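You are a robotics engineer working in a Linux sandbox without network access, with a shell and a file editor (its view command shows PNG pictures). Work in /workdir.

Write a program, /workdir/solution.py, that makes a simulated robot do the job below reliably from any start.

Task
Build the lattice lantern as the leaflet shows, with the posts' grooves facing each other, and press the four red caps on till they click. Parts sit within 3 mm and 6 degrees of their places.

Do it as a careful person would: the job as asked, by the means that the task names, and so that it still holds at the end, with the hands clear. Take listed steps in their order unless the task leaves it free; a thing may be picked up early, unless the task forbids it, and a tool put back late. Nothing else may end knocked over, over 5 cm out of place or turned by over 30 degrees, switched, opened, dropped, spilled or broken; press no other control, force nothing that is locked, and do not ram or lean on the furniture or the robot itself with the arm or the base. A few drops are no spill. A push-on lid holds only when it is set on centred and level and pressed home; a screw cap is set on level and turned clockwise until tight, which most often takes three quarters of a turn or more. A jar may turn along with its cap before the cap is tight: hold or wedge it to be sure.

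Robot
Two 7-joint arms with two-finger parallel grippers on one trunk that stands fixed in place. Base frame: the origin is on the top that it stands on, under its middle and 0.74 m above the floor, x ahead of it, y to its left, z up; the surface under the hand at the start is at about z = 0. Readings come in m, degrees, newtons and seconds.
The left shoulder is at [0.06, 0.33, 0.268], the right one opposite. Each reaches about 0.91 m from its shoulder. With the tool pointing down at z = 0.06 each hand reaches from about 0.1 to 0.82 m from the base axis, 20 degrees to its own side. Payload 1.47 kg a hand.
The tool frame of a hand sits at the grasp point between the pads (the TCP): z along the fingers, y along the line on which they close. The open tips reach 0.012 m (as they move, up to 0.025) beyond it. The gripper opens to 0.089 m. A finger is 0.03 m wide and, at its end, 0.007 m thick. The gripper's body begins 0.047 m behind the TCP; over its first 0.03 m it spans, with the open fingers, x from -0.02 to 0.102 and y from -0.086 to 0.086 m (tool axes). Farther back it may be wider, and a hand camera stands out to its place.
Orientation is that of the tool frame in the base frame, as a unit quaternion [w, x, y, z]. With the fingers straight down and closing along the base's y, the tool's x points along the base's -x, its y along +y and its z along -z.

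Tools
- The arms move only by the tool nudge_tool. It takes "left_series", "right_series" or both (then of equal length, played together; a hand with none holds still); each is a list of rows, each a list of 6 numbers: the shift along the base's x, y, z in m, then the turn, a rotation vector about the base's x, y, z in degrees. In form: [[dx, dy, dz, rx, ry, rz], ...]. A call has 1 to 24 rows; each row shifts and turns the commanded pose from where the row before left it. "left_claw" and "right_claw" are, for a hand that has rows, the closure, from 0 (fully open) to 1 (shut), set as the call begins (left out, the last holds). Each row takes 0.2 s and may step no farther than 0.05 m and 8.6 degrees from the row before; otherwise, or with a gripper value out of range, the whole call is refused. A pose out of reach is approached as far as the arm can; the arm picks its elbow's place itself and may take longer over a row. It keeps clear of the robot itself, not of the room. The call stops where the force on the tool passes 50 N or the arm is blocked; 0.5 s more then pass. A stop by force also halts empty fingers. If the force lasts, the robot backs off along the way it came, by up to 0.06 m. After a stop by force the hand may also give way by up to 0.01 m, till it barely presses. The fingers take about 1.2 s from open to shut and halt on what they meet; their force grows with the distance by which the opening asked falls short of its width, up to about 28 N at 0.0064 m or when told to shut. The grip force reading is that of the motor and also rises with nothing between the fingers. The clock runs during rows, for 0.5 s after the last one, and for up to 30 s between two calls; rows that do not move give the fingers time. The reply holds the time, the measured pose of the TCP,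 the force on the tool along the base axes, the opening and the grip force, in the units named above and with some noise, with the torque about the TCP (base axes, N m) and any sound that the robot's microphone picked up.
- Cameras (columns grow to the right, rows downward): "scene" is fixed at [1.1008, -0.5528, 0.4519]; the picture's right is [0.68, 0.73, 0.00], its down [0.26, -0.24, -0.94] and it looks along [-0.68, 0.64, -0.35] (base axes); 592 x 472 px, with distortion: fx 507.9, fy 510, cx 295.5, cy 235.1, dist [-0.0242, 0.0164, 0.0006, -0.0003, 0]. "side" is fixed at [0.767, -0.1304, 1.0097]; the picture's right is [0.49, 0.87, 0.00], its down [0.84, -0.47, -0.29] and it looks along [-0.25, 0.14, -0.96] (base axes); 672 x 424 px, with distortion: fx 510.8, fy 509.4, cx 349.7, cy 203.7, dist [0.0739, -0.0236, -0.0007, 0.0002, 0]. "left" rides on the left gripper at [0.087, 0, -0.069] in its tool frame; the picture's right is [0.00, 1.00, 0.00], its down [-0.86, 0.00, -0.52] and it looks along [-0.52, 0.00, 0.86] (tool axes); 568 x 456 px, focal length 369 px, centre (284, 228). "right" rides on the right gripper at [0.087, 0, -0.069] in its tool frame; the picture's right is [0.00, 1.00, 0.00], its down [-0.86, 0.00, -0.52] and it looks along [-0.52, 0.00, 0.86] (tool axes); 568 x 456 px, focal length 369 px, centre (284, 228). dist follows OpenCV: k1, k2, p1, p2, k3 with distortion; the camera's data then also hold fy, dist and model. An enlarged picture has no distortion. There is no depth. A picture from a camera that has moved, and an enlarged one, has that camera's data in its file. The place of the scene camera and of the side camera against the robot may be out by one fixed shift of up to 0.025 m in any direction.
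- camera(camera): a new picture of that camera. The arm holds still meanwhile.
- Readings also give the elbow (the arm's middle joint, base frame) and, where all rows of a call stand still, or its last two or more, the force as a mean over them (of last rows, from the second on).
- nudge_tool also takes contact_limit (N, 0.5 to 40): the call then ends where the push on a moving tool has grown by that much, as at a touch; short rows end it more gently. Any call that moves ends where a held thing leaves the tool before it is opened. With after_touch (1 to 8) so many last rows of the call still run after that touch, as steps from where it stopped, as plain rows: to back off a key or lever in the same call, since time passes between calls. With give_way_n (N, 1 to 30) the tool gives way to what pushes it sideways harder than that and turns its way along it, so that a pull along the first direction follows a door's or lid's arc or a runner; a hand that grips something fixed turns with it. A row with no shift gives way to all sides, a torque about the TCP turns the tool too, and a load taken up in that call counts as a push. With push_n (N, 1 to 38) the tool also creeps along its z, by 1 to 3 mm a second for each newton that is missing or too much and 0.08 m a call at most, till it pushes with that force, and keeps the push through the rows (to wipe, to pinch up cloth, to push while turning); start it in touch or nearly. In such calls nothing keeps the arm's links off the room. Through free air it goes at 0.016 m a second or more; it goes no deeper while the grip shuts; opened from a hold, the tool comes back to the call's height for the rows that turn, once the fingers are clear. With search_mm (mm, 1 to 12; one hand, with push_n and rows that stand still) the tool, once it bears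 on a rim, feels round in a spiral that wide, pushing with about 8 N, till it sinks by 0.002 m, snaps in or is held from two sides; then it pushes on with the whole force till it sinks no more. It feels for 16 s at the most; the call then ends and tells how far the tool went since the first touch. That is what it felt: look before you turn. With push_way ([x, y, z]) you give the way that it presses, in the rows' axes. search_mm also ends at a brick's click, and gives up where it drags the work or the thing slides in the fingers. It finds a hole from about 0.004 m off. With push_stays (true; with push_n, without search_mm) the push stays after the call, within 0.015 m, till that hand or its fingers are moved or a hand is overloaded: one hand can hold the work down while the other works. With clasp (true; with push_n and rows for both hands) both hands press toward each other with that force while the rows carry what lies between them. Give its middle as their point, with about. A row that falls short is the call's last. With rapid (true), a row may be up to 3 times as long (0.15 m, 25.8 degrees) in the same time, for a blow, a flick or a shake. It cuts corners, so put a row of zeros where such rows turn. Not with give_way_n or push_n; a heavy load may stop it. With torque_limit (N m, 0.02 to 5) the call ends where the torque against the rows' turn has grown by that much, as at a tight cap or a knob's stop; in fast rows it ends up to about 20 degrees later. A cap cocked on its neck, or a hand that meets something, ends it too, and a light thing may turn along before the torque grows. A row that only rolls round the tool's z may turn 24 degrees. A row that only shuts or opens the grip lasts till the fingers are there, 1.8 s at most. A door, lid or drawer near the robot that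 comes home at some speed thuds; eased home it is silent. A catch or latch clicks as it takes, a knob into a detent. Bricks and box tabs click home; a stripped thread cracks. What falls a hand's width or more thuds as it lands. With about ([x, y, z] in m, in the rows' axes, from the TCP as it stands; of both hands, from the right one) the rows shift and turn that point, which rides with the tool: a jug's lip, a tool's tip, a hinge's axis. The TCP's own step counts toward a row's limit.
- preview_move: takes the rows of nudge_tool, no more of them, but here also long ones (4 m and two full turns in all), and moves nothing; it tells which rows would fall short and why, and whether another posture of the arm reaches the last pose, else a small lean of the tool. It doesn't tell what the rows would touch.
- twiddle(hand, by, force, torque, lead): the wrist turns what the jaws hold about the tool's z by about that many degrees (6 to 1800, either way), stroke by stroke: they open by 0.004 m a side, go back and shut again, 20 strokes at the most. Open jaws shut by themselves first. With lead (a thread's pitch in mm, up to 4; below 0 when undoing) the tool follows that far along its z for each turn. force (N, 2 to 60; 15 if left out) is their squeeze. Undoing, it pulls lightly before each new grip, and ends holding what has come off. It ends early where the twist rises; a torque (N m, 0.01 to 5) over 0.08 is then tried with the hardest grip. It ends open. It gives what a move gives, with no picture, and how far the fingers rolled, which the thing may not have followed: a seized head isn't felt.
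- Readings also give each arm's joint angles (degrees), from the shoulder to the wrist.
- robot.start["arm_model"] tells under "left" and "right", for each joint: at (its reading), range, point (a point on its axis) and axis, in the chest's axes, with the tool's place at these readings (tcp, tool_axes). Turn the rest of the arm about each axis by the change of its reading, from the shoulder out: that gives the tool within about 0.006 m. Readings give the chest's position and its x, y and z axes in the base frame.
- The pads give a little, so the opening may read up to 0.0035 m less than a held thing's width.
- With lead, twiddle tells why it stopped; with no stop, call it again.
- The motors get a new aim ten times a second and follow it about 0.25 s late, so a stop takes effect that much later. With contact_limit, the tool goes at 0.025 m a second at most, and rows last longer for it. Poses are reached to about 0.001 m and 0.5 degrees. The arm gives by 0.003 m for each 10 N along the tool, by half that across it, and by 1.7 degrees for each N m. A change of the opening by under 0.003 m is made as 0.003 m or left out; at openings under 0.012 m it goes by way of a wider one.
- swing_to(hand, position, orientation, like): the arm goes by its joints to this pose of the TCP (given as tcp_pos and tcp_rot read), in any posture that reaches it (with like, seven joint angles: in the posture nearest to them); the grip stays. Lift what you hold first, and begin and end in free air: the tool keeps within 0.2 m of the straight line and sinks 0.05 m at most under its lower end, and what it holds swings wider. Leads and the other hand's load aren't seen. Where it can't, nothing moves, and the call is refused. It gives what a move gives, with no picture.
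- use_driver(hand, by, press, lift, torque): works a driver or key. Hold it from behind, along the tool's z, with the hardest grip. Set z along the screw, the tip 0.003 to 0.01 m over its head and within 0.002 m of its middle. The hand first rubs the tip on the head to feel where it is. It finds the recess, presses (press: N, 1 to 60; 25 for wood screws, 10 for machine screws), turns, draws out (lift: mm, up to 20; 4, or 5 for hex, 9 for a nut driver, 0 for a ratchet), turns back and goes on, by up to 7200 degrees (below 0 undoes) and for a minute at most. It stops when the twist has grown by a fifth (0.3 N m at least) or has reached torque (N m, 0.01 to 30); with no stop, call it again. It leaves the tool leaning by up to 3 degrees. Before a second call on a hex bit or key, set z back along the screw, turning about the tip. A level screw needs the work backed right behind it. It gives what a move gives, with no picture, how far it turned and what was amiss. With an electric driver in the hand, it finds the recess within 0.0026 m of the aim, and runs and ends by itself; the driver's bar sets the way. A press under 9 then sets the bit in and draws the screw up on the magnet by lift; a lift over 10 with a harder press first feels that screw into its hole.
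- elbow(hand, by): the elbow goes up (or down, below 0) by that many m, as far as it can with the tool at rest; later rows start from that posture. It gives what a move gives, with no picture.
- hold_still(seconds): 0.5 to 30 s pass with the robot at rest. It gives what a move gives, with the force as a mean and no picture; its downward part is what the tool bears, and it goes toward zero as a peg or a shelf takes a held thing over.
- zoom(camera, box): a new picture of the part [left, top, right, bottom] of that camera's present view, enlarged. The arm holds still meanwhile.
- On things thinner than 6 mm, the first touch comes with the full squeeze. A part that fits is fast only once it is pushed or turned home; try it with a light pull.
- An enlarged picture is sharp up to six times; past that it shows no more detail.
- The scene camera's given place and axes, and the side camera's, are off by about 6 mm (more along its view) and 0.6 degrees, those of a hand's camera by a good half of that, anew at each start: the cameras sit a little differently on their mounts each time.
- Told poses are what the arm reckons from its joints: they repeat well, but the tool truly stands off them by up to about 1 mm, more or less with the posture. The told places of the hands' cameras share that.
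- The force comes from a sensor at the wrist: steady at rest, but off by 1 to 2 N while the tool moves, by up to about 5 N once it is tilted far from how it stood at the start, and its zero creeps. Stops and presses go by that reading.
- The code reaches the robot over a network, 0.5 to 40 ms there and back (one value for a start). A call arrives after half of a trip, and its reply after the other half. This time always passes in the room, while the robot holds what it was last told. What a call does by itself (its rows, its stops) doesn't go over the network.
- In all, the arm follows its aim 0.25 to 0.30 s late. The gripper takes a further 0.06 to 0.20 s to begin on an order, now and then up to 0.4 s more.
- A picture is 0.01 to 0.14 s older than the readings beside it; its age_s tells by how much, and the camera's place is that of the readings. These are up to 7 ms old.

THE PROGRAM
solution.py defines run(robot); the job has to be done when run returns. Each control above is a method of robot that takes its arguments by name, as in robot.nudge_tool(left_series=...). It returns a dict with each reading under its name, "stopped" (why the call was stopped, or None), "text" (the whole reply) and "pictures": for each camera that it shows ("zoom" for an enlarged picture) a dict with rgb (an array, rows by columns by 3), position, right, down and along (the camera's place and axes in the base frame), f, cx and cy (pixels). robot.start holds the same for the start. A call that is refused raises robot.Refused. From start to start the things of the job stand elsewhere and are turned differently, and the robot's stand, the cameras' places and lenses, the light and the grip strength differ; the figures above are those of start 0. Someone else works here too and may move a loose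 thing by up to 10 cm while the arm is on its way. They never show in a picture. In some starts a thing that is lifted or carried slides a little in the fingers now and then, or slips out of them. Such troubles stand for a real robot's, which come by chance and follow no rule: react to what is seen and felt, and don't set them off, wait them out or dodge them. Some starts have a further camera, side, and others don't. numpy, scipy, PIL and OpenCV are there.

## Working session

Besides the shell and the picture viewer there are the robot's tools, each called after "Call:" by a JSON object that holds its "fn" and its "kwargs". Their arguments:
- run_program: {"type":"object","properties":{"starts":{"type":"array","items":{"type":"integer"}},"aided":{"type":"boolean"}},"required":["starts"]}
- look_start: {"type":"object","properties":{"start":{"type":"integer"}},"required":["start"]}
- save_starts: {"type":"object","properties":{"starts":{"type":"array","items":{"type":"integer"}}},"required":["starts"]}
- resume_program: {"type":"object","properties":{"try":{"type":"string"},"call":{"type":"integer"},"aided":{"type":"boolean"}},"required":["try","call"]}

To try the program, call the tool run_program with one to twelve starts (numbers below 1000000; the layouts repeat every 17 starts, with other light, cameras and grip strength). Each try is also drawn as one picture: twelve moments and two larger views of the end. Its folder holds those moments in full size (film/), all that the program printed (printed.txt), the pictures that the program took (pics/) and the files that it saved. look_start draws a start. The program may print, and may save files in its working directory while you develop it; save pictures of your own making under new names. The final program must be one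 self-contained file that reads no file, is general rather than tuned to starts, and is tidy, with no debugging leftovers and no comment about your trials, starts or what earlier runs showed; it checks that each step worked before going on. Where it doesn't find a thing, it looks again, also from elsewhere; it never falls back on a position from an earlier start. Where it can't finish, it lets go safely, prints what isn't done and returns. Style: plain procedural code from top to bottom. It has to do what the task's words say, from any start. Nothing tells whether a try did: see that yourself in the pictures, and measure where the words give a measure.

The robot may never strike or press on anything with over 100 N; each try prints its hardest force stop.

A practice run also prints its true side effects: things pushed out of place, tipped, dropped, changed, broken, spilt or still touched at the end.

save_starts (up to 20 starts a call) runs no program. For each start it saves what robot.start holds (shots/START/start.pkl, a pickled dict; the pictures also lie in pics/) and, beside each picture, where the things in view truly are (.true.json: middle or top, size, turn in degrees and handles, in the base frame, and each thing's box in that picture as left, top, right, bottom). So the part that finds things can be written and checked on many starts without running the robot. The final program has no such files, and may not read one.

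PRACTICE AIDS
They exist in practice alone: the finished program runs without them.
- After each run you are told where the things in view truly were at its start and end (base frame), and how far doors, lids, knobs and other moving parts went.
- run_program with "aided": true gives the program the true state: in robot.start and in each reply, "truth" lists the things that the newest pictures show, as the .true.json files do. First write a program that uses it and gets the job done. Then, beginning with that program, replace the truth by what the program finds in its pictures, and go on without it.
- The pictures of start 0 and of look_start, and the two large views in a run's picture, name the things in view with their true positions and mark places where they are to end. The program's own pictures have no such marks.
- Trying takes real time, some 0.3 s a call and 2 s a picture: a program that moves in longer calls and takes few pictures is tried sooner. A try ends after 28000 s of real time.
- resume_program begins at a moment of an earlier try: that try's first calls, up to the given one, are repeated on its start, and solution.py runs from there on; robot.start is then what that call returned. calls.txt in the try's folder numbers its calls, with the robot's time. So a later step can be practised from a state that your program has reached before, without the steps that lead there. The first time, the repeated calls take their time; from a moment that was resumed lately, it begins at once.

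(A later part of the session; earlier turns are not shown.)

```bash
cd /workdir && ls && wc -l src/*.py dev3.py solution.py && cat build.sh && tail -5 solution.py && cat dev3.py
```

```text
__pycache__
build.sh
dev2.py
dev3.py
devlib.py
ends.py
logv.py
mont.py
mounts007.pkl
off.py
pics
rect.py
runs
shots
simplan.py
solution.py
src
start0
v
    92 src/00_head.py
   133 src/10_kin.py
   156 src/20_shapes.py
   161 src/30_fit.py
   243 src/35_detect.py
   148 src/40_room.py
   133 src/50_move.py
   222 src/55_look.py
   281 src/60_plan.py
   180 src/65_measure.py
   242 src/70_steps.py
    98 src/80_run.py
   100 dev3.py
  2190 solution.py
  4379 total
#!/bin/sh
# ./build.sh ['extra python line']
cd /workdir; cat src/*.py dev3.py > solution.py; echo "${1:-}" >> solution.py; python -m py_compile solution.py && wc -l solution.py
def build(kind):
    NOW['setbacks']=0; r=_build(kind)
    if kind==LAST and kind!='roof': raise RuntimeError('test ends')
    return r
MAXSET=9; DROPS=dict(post=1,panel=2); LAST="panel"

# ================= development only
import pickle, time as _time, traceback as _tb
np.set_printoptions(precision=1,suppress=True,linewidth=220)
NOW['calls']=0; FITS=[]; CALLS=[]; EVENTS=[]
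def mmdeg(T):
    x=untwist(T); return '(%.1f %.1f %.1f|%.2f %.2f %.2f)'%(*(x[:3]*1e3),*np.degrees(x[3:]))
def dbg(*a):
    if a[0]=='SETBACK': NOW['setbacks']=NOW.get('setbacks',0)+1
    with open('dbg.txt','a') as f: print('[%d %.0fs]'%(NOW['calls'],NOW.get('time_s',0)),*[round(float(x),4) if isinstance(x,(float,np.floating)) else x for x in a],file=f)
_KIND={'oak lantern base':'base','red candle cup':'cup','battery candle':'candle','grooved walnut post':'post','lattice panel':'panel','maple rail':'rail','oak top frame':'frame'}
def versus(kind,poses):
    out=''
    for p in poses:
        m=carry(p,SHAPES[kind]['middle']); ts=[t for t in NOW.get('truth',[]) if _KIND.get(t['name'])==kind and 'centre' in t]
        if ts:
            t=min(ts,key=lambda t:norm(m-t['centre'])); out+=' vs truth %s yaw %.1f'%(((m-t['centre'])*1e3).round(1).tolist(),(heading(p)-t.get('yaw',0)+45)%90-45)
    return out
_call=call
def call(name,**k):
    NOW['calls']+=1
    try: r=_call(name,**k)
    except Exception as e:
        dbg('REFUSED',name,e); NOW['calls']-=1; raise
    CALLS.append((NOW['calls'],name,k,{a:b for a,b in r.items() if a not in('pictures','arm_model')}))
    if 'truth' in r: NOW['truth']=r['truth']
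    if r.get('stopped') and 'as much as was asked' not in r['stopped']: dbg('STOPPED',name,r['stopped'])
    for a in r:
        if 'sound' in a or 'heard' in a: dbg('SOUND',a,r[a])
    if name in('nudge_tool','swing_to') and 'left_joint angles' in r and 'left' in ARMS and 'tree' in ROOM:
        lf=[p for p in PARTS if p['kind']=='leaflet']
        if lf:
            d=norm(carry(lf[0]['pose'],SHAPES['leaflet']['skin'])[:,None]-arm_balls('left',joints_now('left'))[0][None],axis=2).min()-BALL
            if d<0.006: dbg('NEAR LEAFLET',d,joints_now('left'))
    return r
_fit=fit
def _slim(v): return {a:b for a,b in v.items() if a in('pose','f','centre','camera','hands','tool','width','held','call')}
def fit(views,items,others,spread,pivot=None,**k):
    r=_fit(views,items,others,spread,pivot,**k)
    FITS.append(dict(at=NOW['calls'],who=_tb.extract_stack(limit=2)[0].name,views=[_slim(v) for v in views],items=items,others=others,spread=spread,pivot=pivot,result=r)); return r
import copy as _copy
SNAPS={}; MAXSET=8; RESUME=None
_holder=holder
def holder():
    SNAPS[NOW['calls']]=_copy.deepcopy((PARTS,{h:{k:v for k,v in a.items() if k!='lens'} for h,a in ARMS.items()},{k:v for k,v in ROOM.items() if k not in('tree','cloud','scene')}))
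    dbg('-- checkpoint')
    if NOW.get('setbacks',0)>MAXSET: raise RuntimeError('too many setbacks')
    return _holder()
_get_ready=get_ready
def get_ready(robot):
    global RESUME
    if robot.start['time_s']<0.5: return _get_ready(robot)
    def _t(r): return min(abs(float(l.split()[1])-robot.start['time_s']) for l in open('/workdir/runs/%s/calls.txt'%r[0]) if l.split()[0]==str(r[1]))
    RESUME=min(RESUME,key=_t); dbg('resume',RESUME,_t(RESUME))
    L=pickle.load(open('/workdir/runs/%s/log.pkl'%RESUME[0],'rb')); P,A,R=L['snaps'][RESUME[1]]; old='tones' not in L; R.setdefault('doubted',[]); R.setdefault('fumbled',[])
    if old:
        st=pickle.load(open('/workdir/shots/%s/start.pkl'%RESUME[0].split('start')[1],'rb')); L['scene']=dict(to_view(st['pictures']['scene']),error=np.eye(4)); L['tones']={h:A[h]['mat tone'] for h in A}; L['tones']['scene']=mat_tone([L['scene']['image']]); [a.setdefault('tries',0) for a in A.values()]; [L['arms'][h].update(lens=to_view(st['pictures'][h])) for h in A]
    TONES.update(L['tones']); ROOM['scene']=L['scene']
    PARTS[:]=P; ARMS.update({h:dict(A[h],lens=L['arms'][h]['lens']) for h in A}); ROOM.update(R); NOW.update(robot.start,robot=robot,clicks=0,calls=RESUME[1]); make_shapes(); make_grips(); nudge('left',[[0]*6])
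    if old: place_scene_camera()
    HOOK()
def HOOK(): pass
def dump():
    pickle.dump(dict(fits=FITS,calls=CALLS,arms=ARMS,parts=PARTS,mat=ROOM.get('mat'),snaps=SNAPS,tones=TONES,scene=ROOM.get('scene'),survey=NOW.get('dbg survey'),surveys=NOW.get('dbg surveys')),open('log.pkl','wb'))
_run=run
def run(robot):
    t=_time.time()
    try: _run(robot)
    except Exception: print(_tb.format_exc())
    dump(); print('real',round(_time.time()-t),'cpu',round(_time.process_time()),'calls',NOW['calls'],'sim',NOW.get('time_s'))

# ---- practice only: let chosen parts fall on the way, to try the recovery
DROPS={}; _rng=None; _armed=[None]
_fetch=fetch
def fetch(way):
    global _rng
    if _rng is None: _rng=np.random.default_rng(int(abs(ROOM['mat'][0,3]+ROOM['mat'][1,3])*1e7)+SEED)
    _fetch(way); k=way['part']['kind']; n=COUNTS[k]-len(free_seats(k))
    if k in DROPS and not isinstance(DROPS[k],list): DROPS[k]=sorted(_rng.choice(COUNTS[k],DROPS[k],replace=False).tolist())
    if DROPS.get(k) and n>=DROPS[k][0] and way['seat'] is not None: DROPS[k].pop(0); _armed[0]=way['hand']
SEED=0
_travel=travel
def travel(hand,pose,joints=None):
    if _armed[0]==hand and ARMS[hand]['held'] and joints is not None:
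        _armed[0]=None; stops=route(hand,joints_now(hand),joints)
        if stops:
            pts=[joints_now(hand)]+stops; P=chain(ARMS[hand],pts)[:,7,:3,3]; d=np.r_[0,np.cumsum(norm(np.diff(P,axis=0),axis=1)+1e-3)]; u=_rng.uniform(0.05,1)*d[-1]
            for i in range(1,len(pts)):
                q=pts[i] if d[i]<u else pts[i-1]+(pts[i]-pts[i-1])*(u-d[i-1])/(d[i]-d[i-1])
                swing(hand,q,chain(ARMS[hand],q)[0,7])
                if d[i]>=u: break
            dbg('TEST DROP',ARMS[hand]['held']['kind'],mmdeg(tool(hand)@ARMS[hand]['hold']))
            nudge(hand,[[0]*6],**{hand+'_claw':max(0.,1-(ARMS[hand]['width']+0.03)/FULL_OPENING)}); nudge(hand,[[0]*6]*2); nudge(hand,[[0]*6],**{hand+'_claw':1.0})
            raise Setback('test drop')
    return _travel(hand,pose,joints)
_build=build; LAST='roof'
def build(kind):
    NOW['setbacks']=0; r=_build(kind)
    if kind==LAST and kind!='roof': raise RuntimeError('test ends')
    return r
```

```bash
cd /workdir && cat src/00_head.py src/70_steps.py src/80_run.py
```

```text
"""Builds the lattice lantern of the leaflet with two arms and their hand cameras.

Each part is found by its colour, measured by fitting its edges to two close pictures, gripped, measured again in
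the hand, felt into its seat and checked there. Poses are 4 x 4 matrices in the base frame; lengths are in metres
and angles in degrees unless said otherwise.
"""
from contextlib import contextmanager, suppress
from itertools import product, takewhile

import cv2
import numpy as np
from numpy.linalg import inv, norm
from scipy.ndimage import maximum_filter, uniform_filter
from scipy.optimize import least_squares, linear_sum_assignment
from scipy.spatial import ConvexHull, KDTree
from scipy.spatial.transform import Rotation

HANDS = ("left", "right")
ELBOW_BENT = 44           # joint 4 stays above this; with the arm straighter, the elbow wanders
FULL_OPENING = 0.0888
REST = np.array([-33, -33, 30, 80, 16, 105, -10])      # of the left arm; the right one is its mirror image
BACK = 0.09               # the hand looks at a part from this far behind its grip
HOVER = 0.055             # a held part waits this far above its seat's mouth
SAG = 0.025               # a held part may have slid down this far in the fingers
RELEASE = 0.006           # the fingers open by at least this much to let go
DETOUR = 20               # what laying a part down on the way costs in a plan
STIFFNESS = 3300          # newtons for each metre that the arm gives
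MAT_TOP = 0.012
MAT_HALF = np.array([0.165, 0.4])
TABLE = np.array([[-0.3, -0.47], [0.19, 0.46]])      # about the mat's middle: where a part's middle is safe on the table
WALLS = (0.70, 0.65)      # from the mat's middle to the window sills behind it and to its left

COUNTS = dict(frame=1, base=1, post=4, panel=4, leaflet=1, roof=1, cup=1, rail=4, candle=1, cap=4)
ROUND = ("cup", "candle", "cap")
LEANING = (4, 4, 5, 20, 20, 12)     # how far off (mm, degrees) a part may be that leans on something
SURE, LIKELY = 0.5, 1.2             # the costs up to which a fit to the pictures is trusted, and believed

# Where a part is tried beside its seat's middle, in units of the seat's play: one row for each new measurement.
TRIALS = [[(0, 0), (0, 1), (0, -1), (1, 0), (-1, 0)],
          [(0, 0), (1, 1), (-1, -1), (1, -1), (-1, 1)],
          [(0, 0), (0, 2), (0, -2), (2, 0), (-2, 0)]]

# The leaflet's steps. For each: the first seat in the base's frame (the others are quarter turns of it), how deep the
# seat is, how far the part may drop into it, the turn that leaves the part as it was, and what it is fitted to.
STEPS = dict(cup=dict(at=(0, 0, 0.026), depth=0.008, play=0.0012, drop=0.004, same=30, host="base"),
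             candle=dict(at=(0, 0, 0.039), depth=0.011, play=0.0015, drop=0.008, same=30, host="cup"),
             post=dict(at=(-0.054, -0.054, 0.026), depth=0.019, play=0.0012, drop=0, same=360, host="base"),
             panel=dict(at=(0, -0.054, 0.026), depth=0.118, play=0.0007, drop=0.032, same=180, host="post"),
             rail=dict(at=(0, -0.054, 0.123), depth=0.021, play=0.0007, drop=0.012, same=180, host="post"),
             frame=dict(at=(0, 0, 0.144), depth=0.021, play=0.0015, drop=0, same=90, host="post"),
             cap=dict(at=(-0.054, -0.054, 0.154), depth=0.011, play=0.0012, drop=0.006, same=15, host="post"),
             roof=dict(at=(0, 0, 0.146), depth=0.008, play=0.002, drop=0, same=90, host="frame"))

# Where parts are gripped, in mm: the axis that the fingers close along (r: any radius), the width there, the point
# between the pads, how far the tips reach past that point, and how far to a side the pads may sit. Best first.
GRIPS = dict(cup=[("r", 50.8, (0, 0, 18), (12, 7), (0,))],
             candle=[("r", 38, (0, 0, 25), (10, 6), (0,))],
             post=[(axis, 20, (0, 0, 92), (14, 8, 0, -4), (0,)) for axis in "xy"],
             panel=[("y", 6, (0, 0, 86), (24, 11), (0,))],
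             rail=[("y", 12.8, (x, 0, 12), (9, 6), (0,)) for x in (0, 24, -24)]
             + [("z", 20, (x, 0, 10), (4.4, 1), (0,)) for x in (0, 24, -24)],
             frame=[("y", 42, (0, 55, 5), (3.3,), (0,))],
             cap=[("r", 20.4, (0, 0, 8), (8, 5), (0, 10, -10))],
             roof=[("r", 20.8, (0, 0, 36), (9,), (0,))])

STAR = np.r_[np.eye(3), -np.eye(3)]
TOLD_MOUNT = np.array([[0, -0.8559, -0.5171, 0.087], [1, 0, 0, 0], [0, -0.5171, 0.8559, -0.069], [0, 0, 0, 1]])

# Balls that cover the left arm: its link, and the place from the shoulder with all joints at zero.
BALL = 0.05
ARM_BALLS = np.array([[0, 0, -0.056, 0], [1, 0, -0.055, 0.06], [1, 0, -0.04, 0.13], [1, 0, 0, 0.12], [1, 0, 0, 0.19],
                      [2, 0.02, 0, 0.25], [2, 0.053, 0.05, 0.293], [2, 0.053, -0.05, 0.293], [3, 0.02, 0.04, 0.35],
                      [3, 0.02, -0.04, 0.35], [3, -0.015, 0, 0.41], [3, -0.025, 0, 0.48], [4, -0.025, 0, 0.56],
                      [4, -0.025, 0.05, 0.635], [4, -0.025, -0.05, 0.635], [5, -0.06, 0, 0.65], [5, -0.1, 0, 0.66]])

# Colours as log(red / green), log(blue / green) and log brightness, less the mat's: in light, in shade, tolerance.
COLOURS = dict(mat=((0.0, 0.0, 0.3), (0.02, 0.0, -0.8), 0.06),
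               white=((0.17, 0.01, 1.0), (0.135, -0.04, -0.2), 0.045),
               maple=((0.18, -0.05, 1.0), (0.225, -0.165, -0.1), 0.058),
               oak=((0.285, -0.23, 0.6), (0.33, -0.33, -0.6), 0.06),
               walnut=((0.28, -0.04, -0.1), (0.44, -0.19, -1.3), 0.08),
               cherry=((0.51, -0.25, 0.3), (0.59, -0.36, -0.9), 0.09),
               red=((0.7, -0.02, 0.1), (1.15, -0.14, -1.2), 0.17))

ARMS = {}                 # hand -> kinematic model, camera mount and what it holds
TONES = {}                # camera -> the mat's colour as it sees it
SHAPES = {}               # kind of part -> geometry
PARTS = []                # what has been found: kind, pose and, once it is built in, its seat
ROOM = {}                 # the mat, the racks and the height maps that motions are checked against
NOW = {}                  # the robot and its newest readings


# ---------------------------------------------------------------- taking and fitting a part

def push_on(hand):
    """The force on the tool at rest."""
    nudge(hand, [[0] * 6] * 2)
    return np.array(NOW[hand + "_contact_force"])


def advance(hand, pose, limit, speed=0.025):
    """Moves to a pose, but stops at a push of limit newtons. Returns how far short of the pose the tool ends."""
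    start = tool(hand)
    slide(hand, pose, speed, contact_limit=limit)
    return (pose - tool(hand))[:3, 3] @ unit((pose - start)[:3, 3])


def withdraw(hand, distance=BACK):
    """Draws the hand back along its fingers."""
    slide(hand, tool(hand) @ shift(z=-distance), 0.06)


def lift(hand, height):
    """Raises the hand by up to this much, as far as the arm reaches."""
    for rise in np.arange(height, 0.005, -0.02):
        joints, spare = solve_arm(hand, shift(z=rise) @ tool(hand), joints_now(hand))
        if spare[0] > -2 and arm_room(hand, joints)[0] > 0.005:
            return slide(hand, shift(z=rise) @ tool(hand), 0.06)


def fetch(way):
    """Takes a part in the way planned."""
    hand, part = way["hand"], way["part"]
    arm, kind, planned = ARMS[hand], part["kind"], part["pose"]
    dbg("FETCH", kind, hand, "seat", way["seat"], "cost", way["cost"], "hold", mmdeg(way["hold"]), "open", way["opening"])  #DBG
    take_turn(hand)
    open_to(hand, FULL_OPENING)
    with shunning(hand, planned @ way["grab"]):
        travel(hand, planned @ way["grab"] @ shift(z=-BACK), way["joints"])
        measure_part(hand, part)
    grab = part["pose"] @ way["grab"]
    map_room(hand, part)
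    distance, angle = apart(kind, planned, part["pose"])
    if (distance > 0.012 or angle > 12 or box_room(grab, swept_hand(way["opening"])) < 0.001
            or floor_room(grab, hand_boxes(way["width"])) < 0.0003):
        raise Setback(f"the {kind} lies otherwise than it seemed")
    glide(hand, grab @ shift(z=-BACK))
    open_to(hand, way["opening"])
    try:
        with shunning(hand, grab):
            close_in(hand, part, grab, way)
    except Setback:
        ROOM["fumbled"].append((kind, part["pose"]))
        open_to(hand, way["opening"])
        slide(hand, grab @ shift(z=-BACK), 0.06)
        raise
    arm.update(held=part, hold=way["hold"], width=way["width"], seat=way["seat"], tries=0)
    lift(hand, 0.05 + np.ptp(carry(grab @ way["hold"], SHAPES[kind]["corners"])[:, 2]))


def close_in(hand, part, grab, way):
    """Brings the open fingers round a part, after a last look at it, and shuts them."""
    kind = part["kind"]
    glide(hand, grab @ shift(z=-0.045))
    view = snap(hand, around(kind, part["pose"], 0.006))
    motion, support, _ = fit([view], [(kind, part["pose"])], standing(part), (1.5, 1.5, 0.5, 0.5, 0.5, 2))
    dbg("last look", apart(kind, part["pose"], motion @ part["pose"])[0] * 1000, support)  #DBG
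    if support < 0.3 or apart(kind, part["pose"], motion @ part["pose"])[0] > 0.003:
        raise Setback(f"the {kind} has moved")
    if advance(hand, grab @ shift(z=-0.004), 5) > 0.002 or advance(hand, grab, 5, 0.008) > 0.002:
        raise Setback(f"the fingers met something beside the {kind}")
    nudge(hand, [[0] * 6], **{hand + "_claw": 1.0})
    dbg("gripped", NOW[hand + "_width"], "off", step_to(hand, grab) * [1e3, 1e3, 1e3, 1, 1, 1], NOW[hand + "_contact_force"])  #DBG
    if not -0.0035 < NOW[hand + "_width"] - way["width"] < 0.0035 + way["jam"]:
        raise Setback(f"the fingers did not close on the {kind} as they should")


def drag(part, way):
    """Draws a part along under the tips of the shut fingers."""
    hand, touch, (corner, end) = way["hand"], way["touch"], way["path"]
    dbg("DRAG", hand, mmdeg(touch), corner * 1000, end * 1000, way["cost"])  #DBG
    ARMS[hand]["shunned"].append(touch)
    take_turn(hand)
    open_to(hand, 0)
    travel(hand, touch @ shift(z=-BACK), way["joints"])
    if advance(hand, touch @ shift(z=-0.008), 4) > 0.002 or advance(hand, touch @ shift(z=0.006), 2, 0.004) < 0.0015:
        withdraw(hand)
        raise Lost(f"the {part['kind']} is not felt where it was seen")
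    dbg("touched", step_to(hand, touch) * 1000)  #DBG
    for leg in (corner, end - corner):
        count = int(np.ceil(norm(leg) / 0.006))
        if count:
            nudge(hand, [[0] * 6] + [[*leg / count, 0, 0, 0]] * count, push_n=6, push_way=[0, 0, -1])
            dbg("leg", step_to(hand, touch) * 1000, NOW[hand + "_contact_force"])  #DBG
    withdraw(hand)
    part["pose"] = shift(*end) @ part["pose"]
    inspect(part)


def let_go(hand):
    """Opens the fingers as far as there is room for and draws them back."""
    arm = ARMS[hand]
    arm["held"]["pose"] = tool(hand) @ arm["hold"]
    widths = [min(arm["width"] + play, FULL_OPENING) for play in (0.024, 0.014, RELEASE)]
    open_to(hand, next((width for width in widths if box_room(tool(hand), swept_hand(width)) > 0.002), widths[-1]))
    arm["held"] = None
    withdraw(hand)


def feel_in(hand, kind, goal):
    """Lowers the held part into its seat's mouth, trying a little to each side where it lands on the rim."""
    arm, depth = ARMS[hand], STEPS[kind]["depth"]
    for x, y in TRIALS[(arm["tries"] - 1) % len(TRIALS)]:
        aim = shift(*goal[:3, :3] @ [x, y, 0] * STEPS[kind]["play"]) @ goal @ inv(arm["hold"])
        for above in (0.008, 0.004, 0.002):
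            if advance(hand, shift(z=depth + above) @ aim, 4, 0.025 if above > 0.005 else 0.01) > 0.0025:
                raise Setback(f"the {kind} met something above its seat")
        free = push_on(hand)
        off = step_to(hand, shift(z=depth + 0.002) @ aim) * [1e3, 1e3, 1e3, 1, 1, 1]  #DBG
        short = advance(hand, shift(z=depth - 0.006) @ aim, 3, 0.003)
        dbg("feel", (x, y), "off", off, "sunk", 6 - short * 1000, "force", push_on(hand) - free, (np.array(NOW[hand + "_moment"]) * 100))  #DBG
        if short < 0.003:
            return aim, free
        slide(hand, shift(z=0.006) @ tool(hand), 0.03)
    raise Setback(f"the {kind} did not go in")


def push_home(hand, kind, aim, free, rise):
    """Lowers a part that has entered its seat until it is home, or as far as the fingers may go."""
    end = shift(z=rise if rise else -0.0015) @ aim
    while tool(hand)[2, 3] > end[2, 3] + 0.007:
        if advance(hand, shift(z=max(tool(hand)[2, 3] - end[2, 3] - 0.03, 0.004)) @ end, 8) > 0.0015:
            break
    for limit in (5, 15, 30):
        short = advance(hand, end, limit, 0.005)
        push = push_on(hand)[2] - free[2]
        dbg("push", limit, "short", short * 1000, "force", np.array(NOW[hand + "_contact_force"]) - free)  #DBG
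        if short < 0.0026:
            break
    nudge(hand, [[0, 0, max(push, 0) / STIFFNESS, 0, 0, 0]])


def press(part, home):
    """Presses a part down from above with shut fingers. Returns the hand, and how far above its seat the part ends."""
    kind, goal = part["kind"], loose("base")[0]["pose"] @ home
    top = [0, dict(cup=0.0226, frame=0.055).get(kind, 0), SHAPES[kind]["corners"][:, 2].max()]
    poses = np.array([shift(*carry(part["pose"], top)) @ pointing(heading(goal) + yaw) @ shift(z=-finger_tip(0))
                      for yaw in range(0, 360, 30)])
    ways = []
    for hand in HANDS:
        map_room(hand, part, parked=True)
        costs, (_, drawn, _) = access(hand, poses, 0.02)
        ways += [dict(hand=hand, pose=pose, joints=joints, cost=cost + np.abs(joints - joints_now(hand)).max() / 200)
                 for pose, joints, cost in zip(poses, drawn, costs) if box_room(pose, swept_hand(0)) > 0.003]
    way = min(ways, key=cost_of, default=dict(cost=np.inf))
    if way["cost"] == np.inf:
        raise Setback(f"the {kind} cannot be pressed")
    hand, pose = way["hand"], way["pose"]
    take_turn(hand)
    open_to(hand, 0)
    with shunning(hand, pose):
        travel(hand, pose @ shift(z=-BACK), way["joints"])
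    for back in (0.025, 0.008):
        advance(hand, pose @ shift(z=-back), 5)
    free = push_on(hand)[2]
    for force in (18, 29, 38) if kind == "cap" else (18,):
        advance(hand, pose @ shift(z=0.03), max(force + free - push_on(hand)[2], 2), 0.004)
        dbg("stage", force, NOW[hand + "_contact_force"], NOW["clicks"])  #DBG
        if NOW["clicks"]:
            break
    proud = tool(hand)[2, 3] - finger_tip(0) - carry(goal, top)[2]
    dbg("pressed", kind, hand, "by", (pose[2, 3] - tool(hand)[2, 3]) * 1000, "proud", proud * 1000, push_on(hand), NOW["clicks"])  #DBG
    slide(hand, pose @ shift(z=-BACK), 0.06)
    return hand, proud


def settle(hand, part, seat, home):
    """Checks a part in its seat, and presses it home if it is not. A cap is home once it has clicked."""
    kind = part["kind"]
    aside, proud, angle = measure_fit(hand, part, home)
    for _ in range(3):
        if aside > 0.005 or angle > 12 or (NOW["clicks"] if kind == "cap" else proud < 0.002):
            break
        hand, proud = press(part, home)
        if not NOW["clicks"]:
            aside, _, angle = measure_fit(hand, part, home)
    if kind == "cap" and NOW["clicks"]:
        part["pose"] = loose("base")[0]["pose"] @ home
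    elif aside > 0.003 or proud > 0.002 or angle > 5:
        part["misfit"] = True
        raise Setback(f"the {kind} does not sit right")
    elif kind == "cap":
        print("A cap was pressed down fully, but no click was heard.")
    part.update(seat=seat, home=home)


def deliver(hand):
    """Builds the held part in, or lays it down where it can be taken better."""
    arm = ARMS[hand]
    part, kind = arm["held"], arm["held"]["kind"]
    take_turn(hand)
    ways = seating(hand, kind, arm["hold"], arm["width"]) if arm["seat"] is not None and arm["tries"] < 5 else {}
    if not ways:
        return lay_down(hand)
    seat = arm["seat"] if arm["seat"] in ways else min(ways, key=lambda number: ways[number]["cost"])
    way, hover = ways[seat], shift(z=STEPS[kind]["depth"] + HOVER)
    home = home_of(kind, seat, way["goal"])
    arm["tries"] += 1
    dbg("DELIVER", kind, "seat", seat, "rise", way["rise"], "q", way["joints"].round())  #DBG
    with shunning(hand, way["goal"] @ inv(arm["hold"])):
        travel(hand, hover @ way["goal"] @ inv(arm["hold"]), way["joints"])
        goal = measure_seat(hand, kind, way["goal"])
        glide(hand, hover @ goal @ inv(arm["hold"]))
        if not measure_hold(hand, goal[:3, 3] + [0, 0, STEPS[kind]["depth"]]):
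            arm["tries"] += 1
            raise Setback(f"the {kind} is not seen in the hand")
    NOW["clicks"] = 0
    try:
        push_home(hand, kind, *feel_in(hand, kind, goal), way["rise"])
    except Setback:
        lift(hand, HOVER)
        raise
    let_go(hand)
    settle(hand, part, seat, home)


def lay_down(hand):
    """Lays the held part on a free spot of the mat."""
    arm, way = ARMS[hand], stopover(hand)
    if way is None:
        raise Setback("there is no free spot")
    part = arm["held"]
    dbg("LAY DOWN", mmdeg(way["goal"]), way["rise"])  #DBG
    map_room(hand)
    with shunning(hand, way["goal"] @ inv(arm["hold"])):
        travel(hand, shift(z=0.025 + HOVER) @ way["goal"] @ inv(arm["hold"]), way["joints"])
    measure_hold(hand, way["goal"][:3, 3])
    pose = shift(z=way["rise"]) @ way["goal"] @ inv(arm["hold"])
    advance(hand, shift(z=0.005) @ pose, 5)
    advance(hand, pose, 3, 0.005)
    let_go(hand)
    part["pose"] = way["goal"]


# ---------------------------------------------------------------- the job

def holder():
    """The hand that holds a part, or None. A part that has left the fingers is looked for."""
    for hand, arm in ARMS.items():
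        if arm["held"]:
            push_on(hand)
            if NOW[hand + "_width"] > max(arm["width"] / 3, 0.003):
                return hand
            part, arm["held"] = arm["held"], None
            PARTS[:] = [known for known in PARTS if known is not part]
            raise Lost(f"the {part['kind']} has left the fingers")
    return None


def look_again(kind, variant):
    """Surveys the work area anew, and finds the lantern and the loose parts in it."""
    views = survey(variant)
    if not measure_lantern(views):
        base = loose("base")[0]["pose"]
        for found in find(views, "base", 1, standing(*built()), ROOM["mat"], MAT_HALF):
            for part in built():
                part["pose"] = like("frame", found, base) @ inv(base) @ part["pose"]
    NOW.setdefault("dbg surveys", {})[NOW["calls"]] = (kind, [_slim(v) for v in views], _copy.deepcopy(PARTS))  #DBG
    take_stock(views, sorted(STEPS, key=kind.__eq__), kind)


def work_on(kind):
    """Does the next thing that brings a part of this kind nearer to its seat."""
    hand = holder()
    if hand:
        return deliver(hand)
    if not loose(kind):
        raise Lost(f"no {kind} is seen")
    for part, (seat, goals) in product(loose(kind), free_seats(kind).items()):
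        distance, angle = apart(kind, goals[0], part["pose"])
        if distance < 0.006 and angle < 10 and "misfit" not in part:
            home = home_of(kind, seat, part["pose"])
            part.update(pose=like(kind, part["pose"], goals[0]), misfit=True)
            NOW["clicks"] = 0
            return settle(press(part, home)[0], part, seat, home)
    way, stuck = choose(kind)
    for part in loose(kind):
        on_table = carry(part["pose"], SHAPES[kind]["corners"])[:, 2].min() < MAT_TOP / 2
        if "inspected" not in part and (on_table or any(part is one for one in stuck)):
            return inspect(part)
    for part in stuck:
        plan = dragging(part)
        if plan:
            return drag(part, plan)
    if way is None:
        raise Lost(f"no {kind} can be gripped where it lies")
    fetch(way)


def build(kind):
    """Fits all parts of one kind. Returns whether it could."""
    lost, surveys = False, 0
    for _ in range(20 + 8 * COUNTS[kind]):
        if not free_seats(kind):
            break
        try:
            if lost:
                look_again(kind, surveys)
                lost, surveys = False, surveys + 1
            work_on(kind)
        except Setback as setback:
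            print(f"Trying again: {setback}.")
            dbg("SETBACK", setback)  #DBG
            lost = isinstance(setback, Lost)
    return not free_seats(kind)


def stand_clear():
    """Lays down what a hand still holds, and parks both arms."""
    for _ in range(4):
        with suppress(Setback):
            hand = holder()
            if hand:
                take_turn(hand)
                lay_down(hand)
    for hand in HANDS * 2:
        with suppress(Setback):
            park(hand)


def run(robot):
    to_do = list(STEPS)
    try:
        get_ready(robot)
        while to_do and build(to_do[0]):
            to_do.pop(0)
    except Setback as setback:
        print(f"Giving up: {setback}.")
    stand_clear()
    print(f"Not done: {', '.join(to_do)}." if to_do else "The lantern is built.")
```

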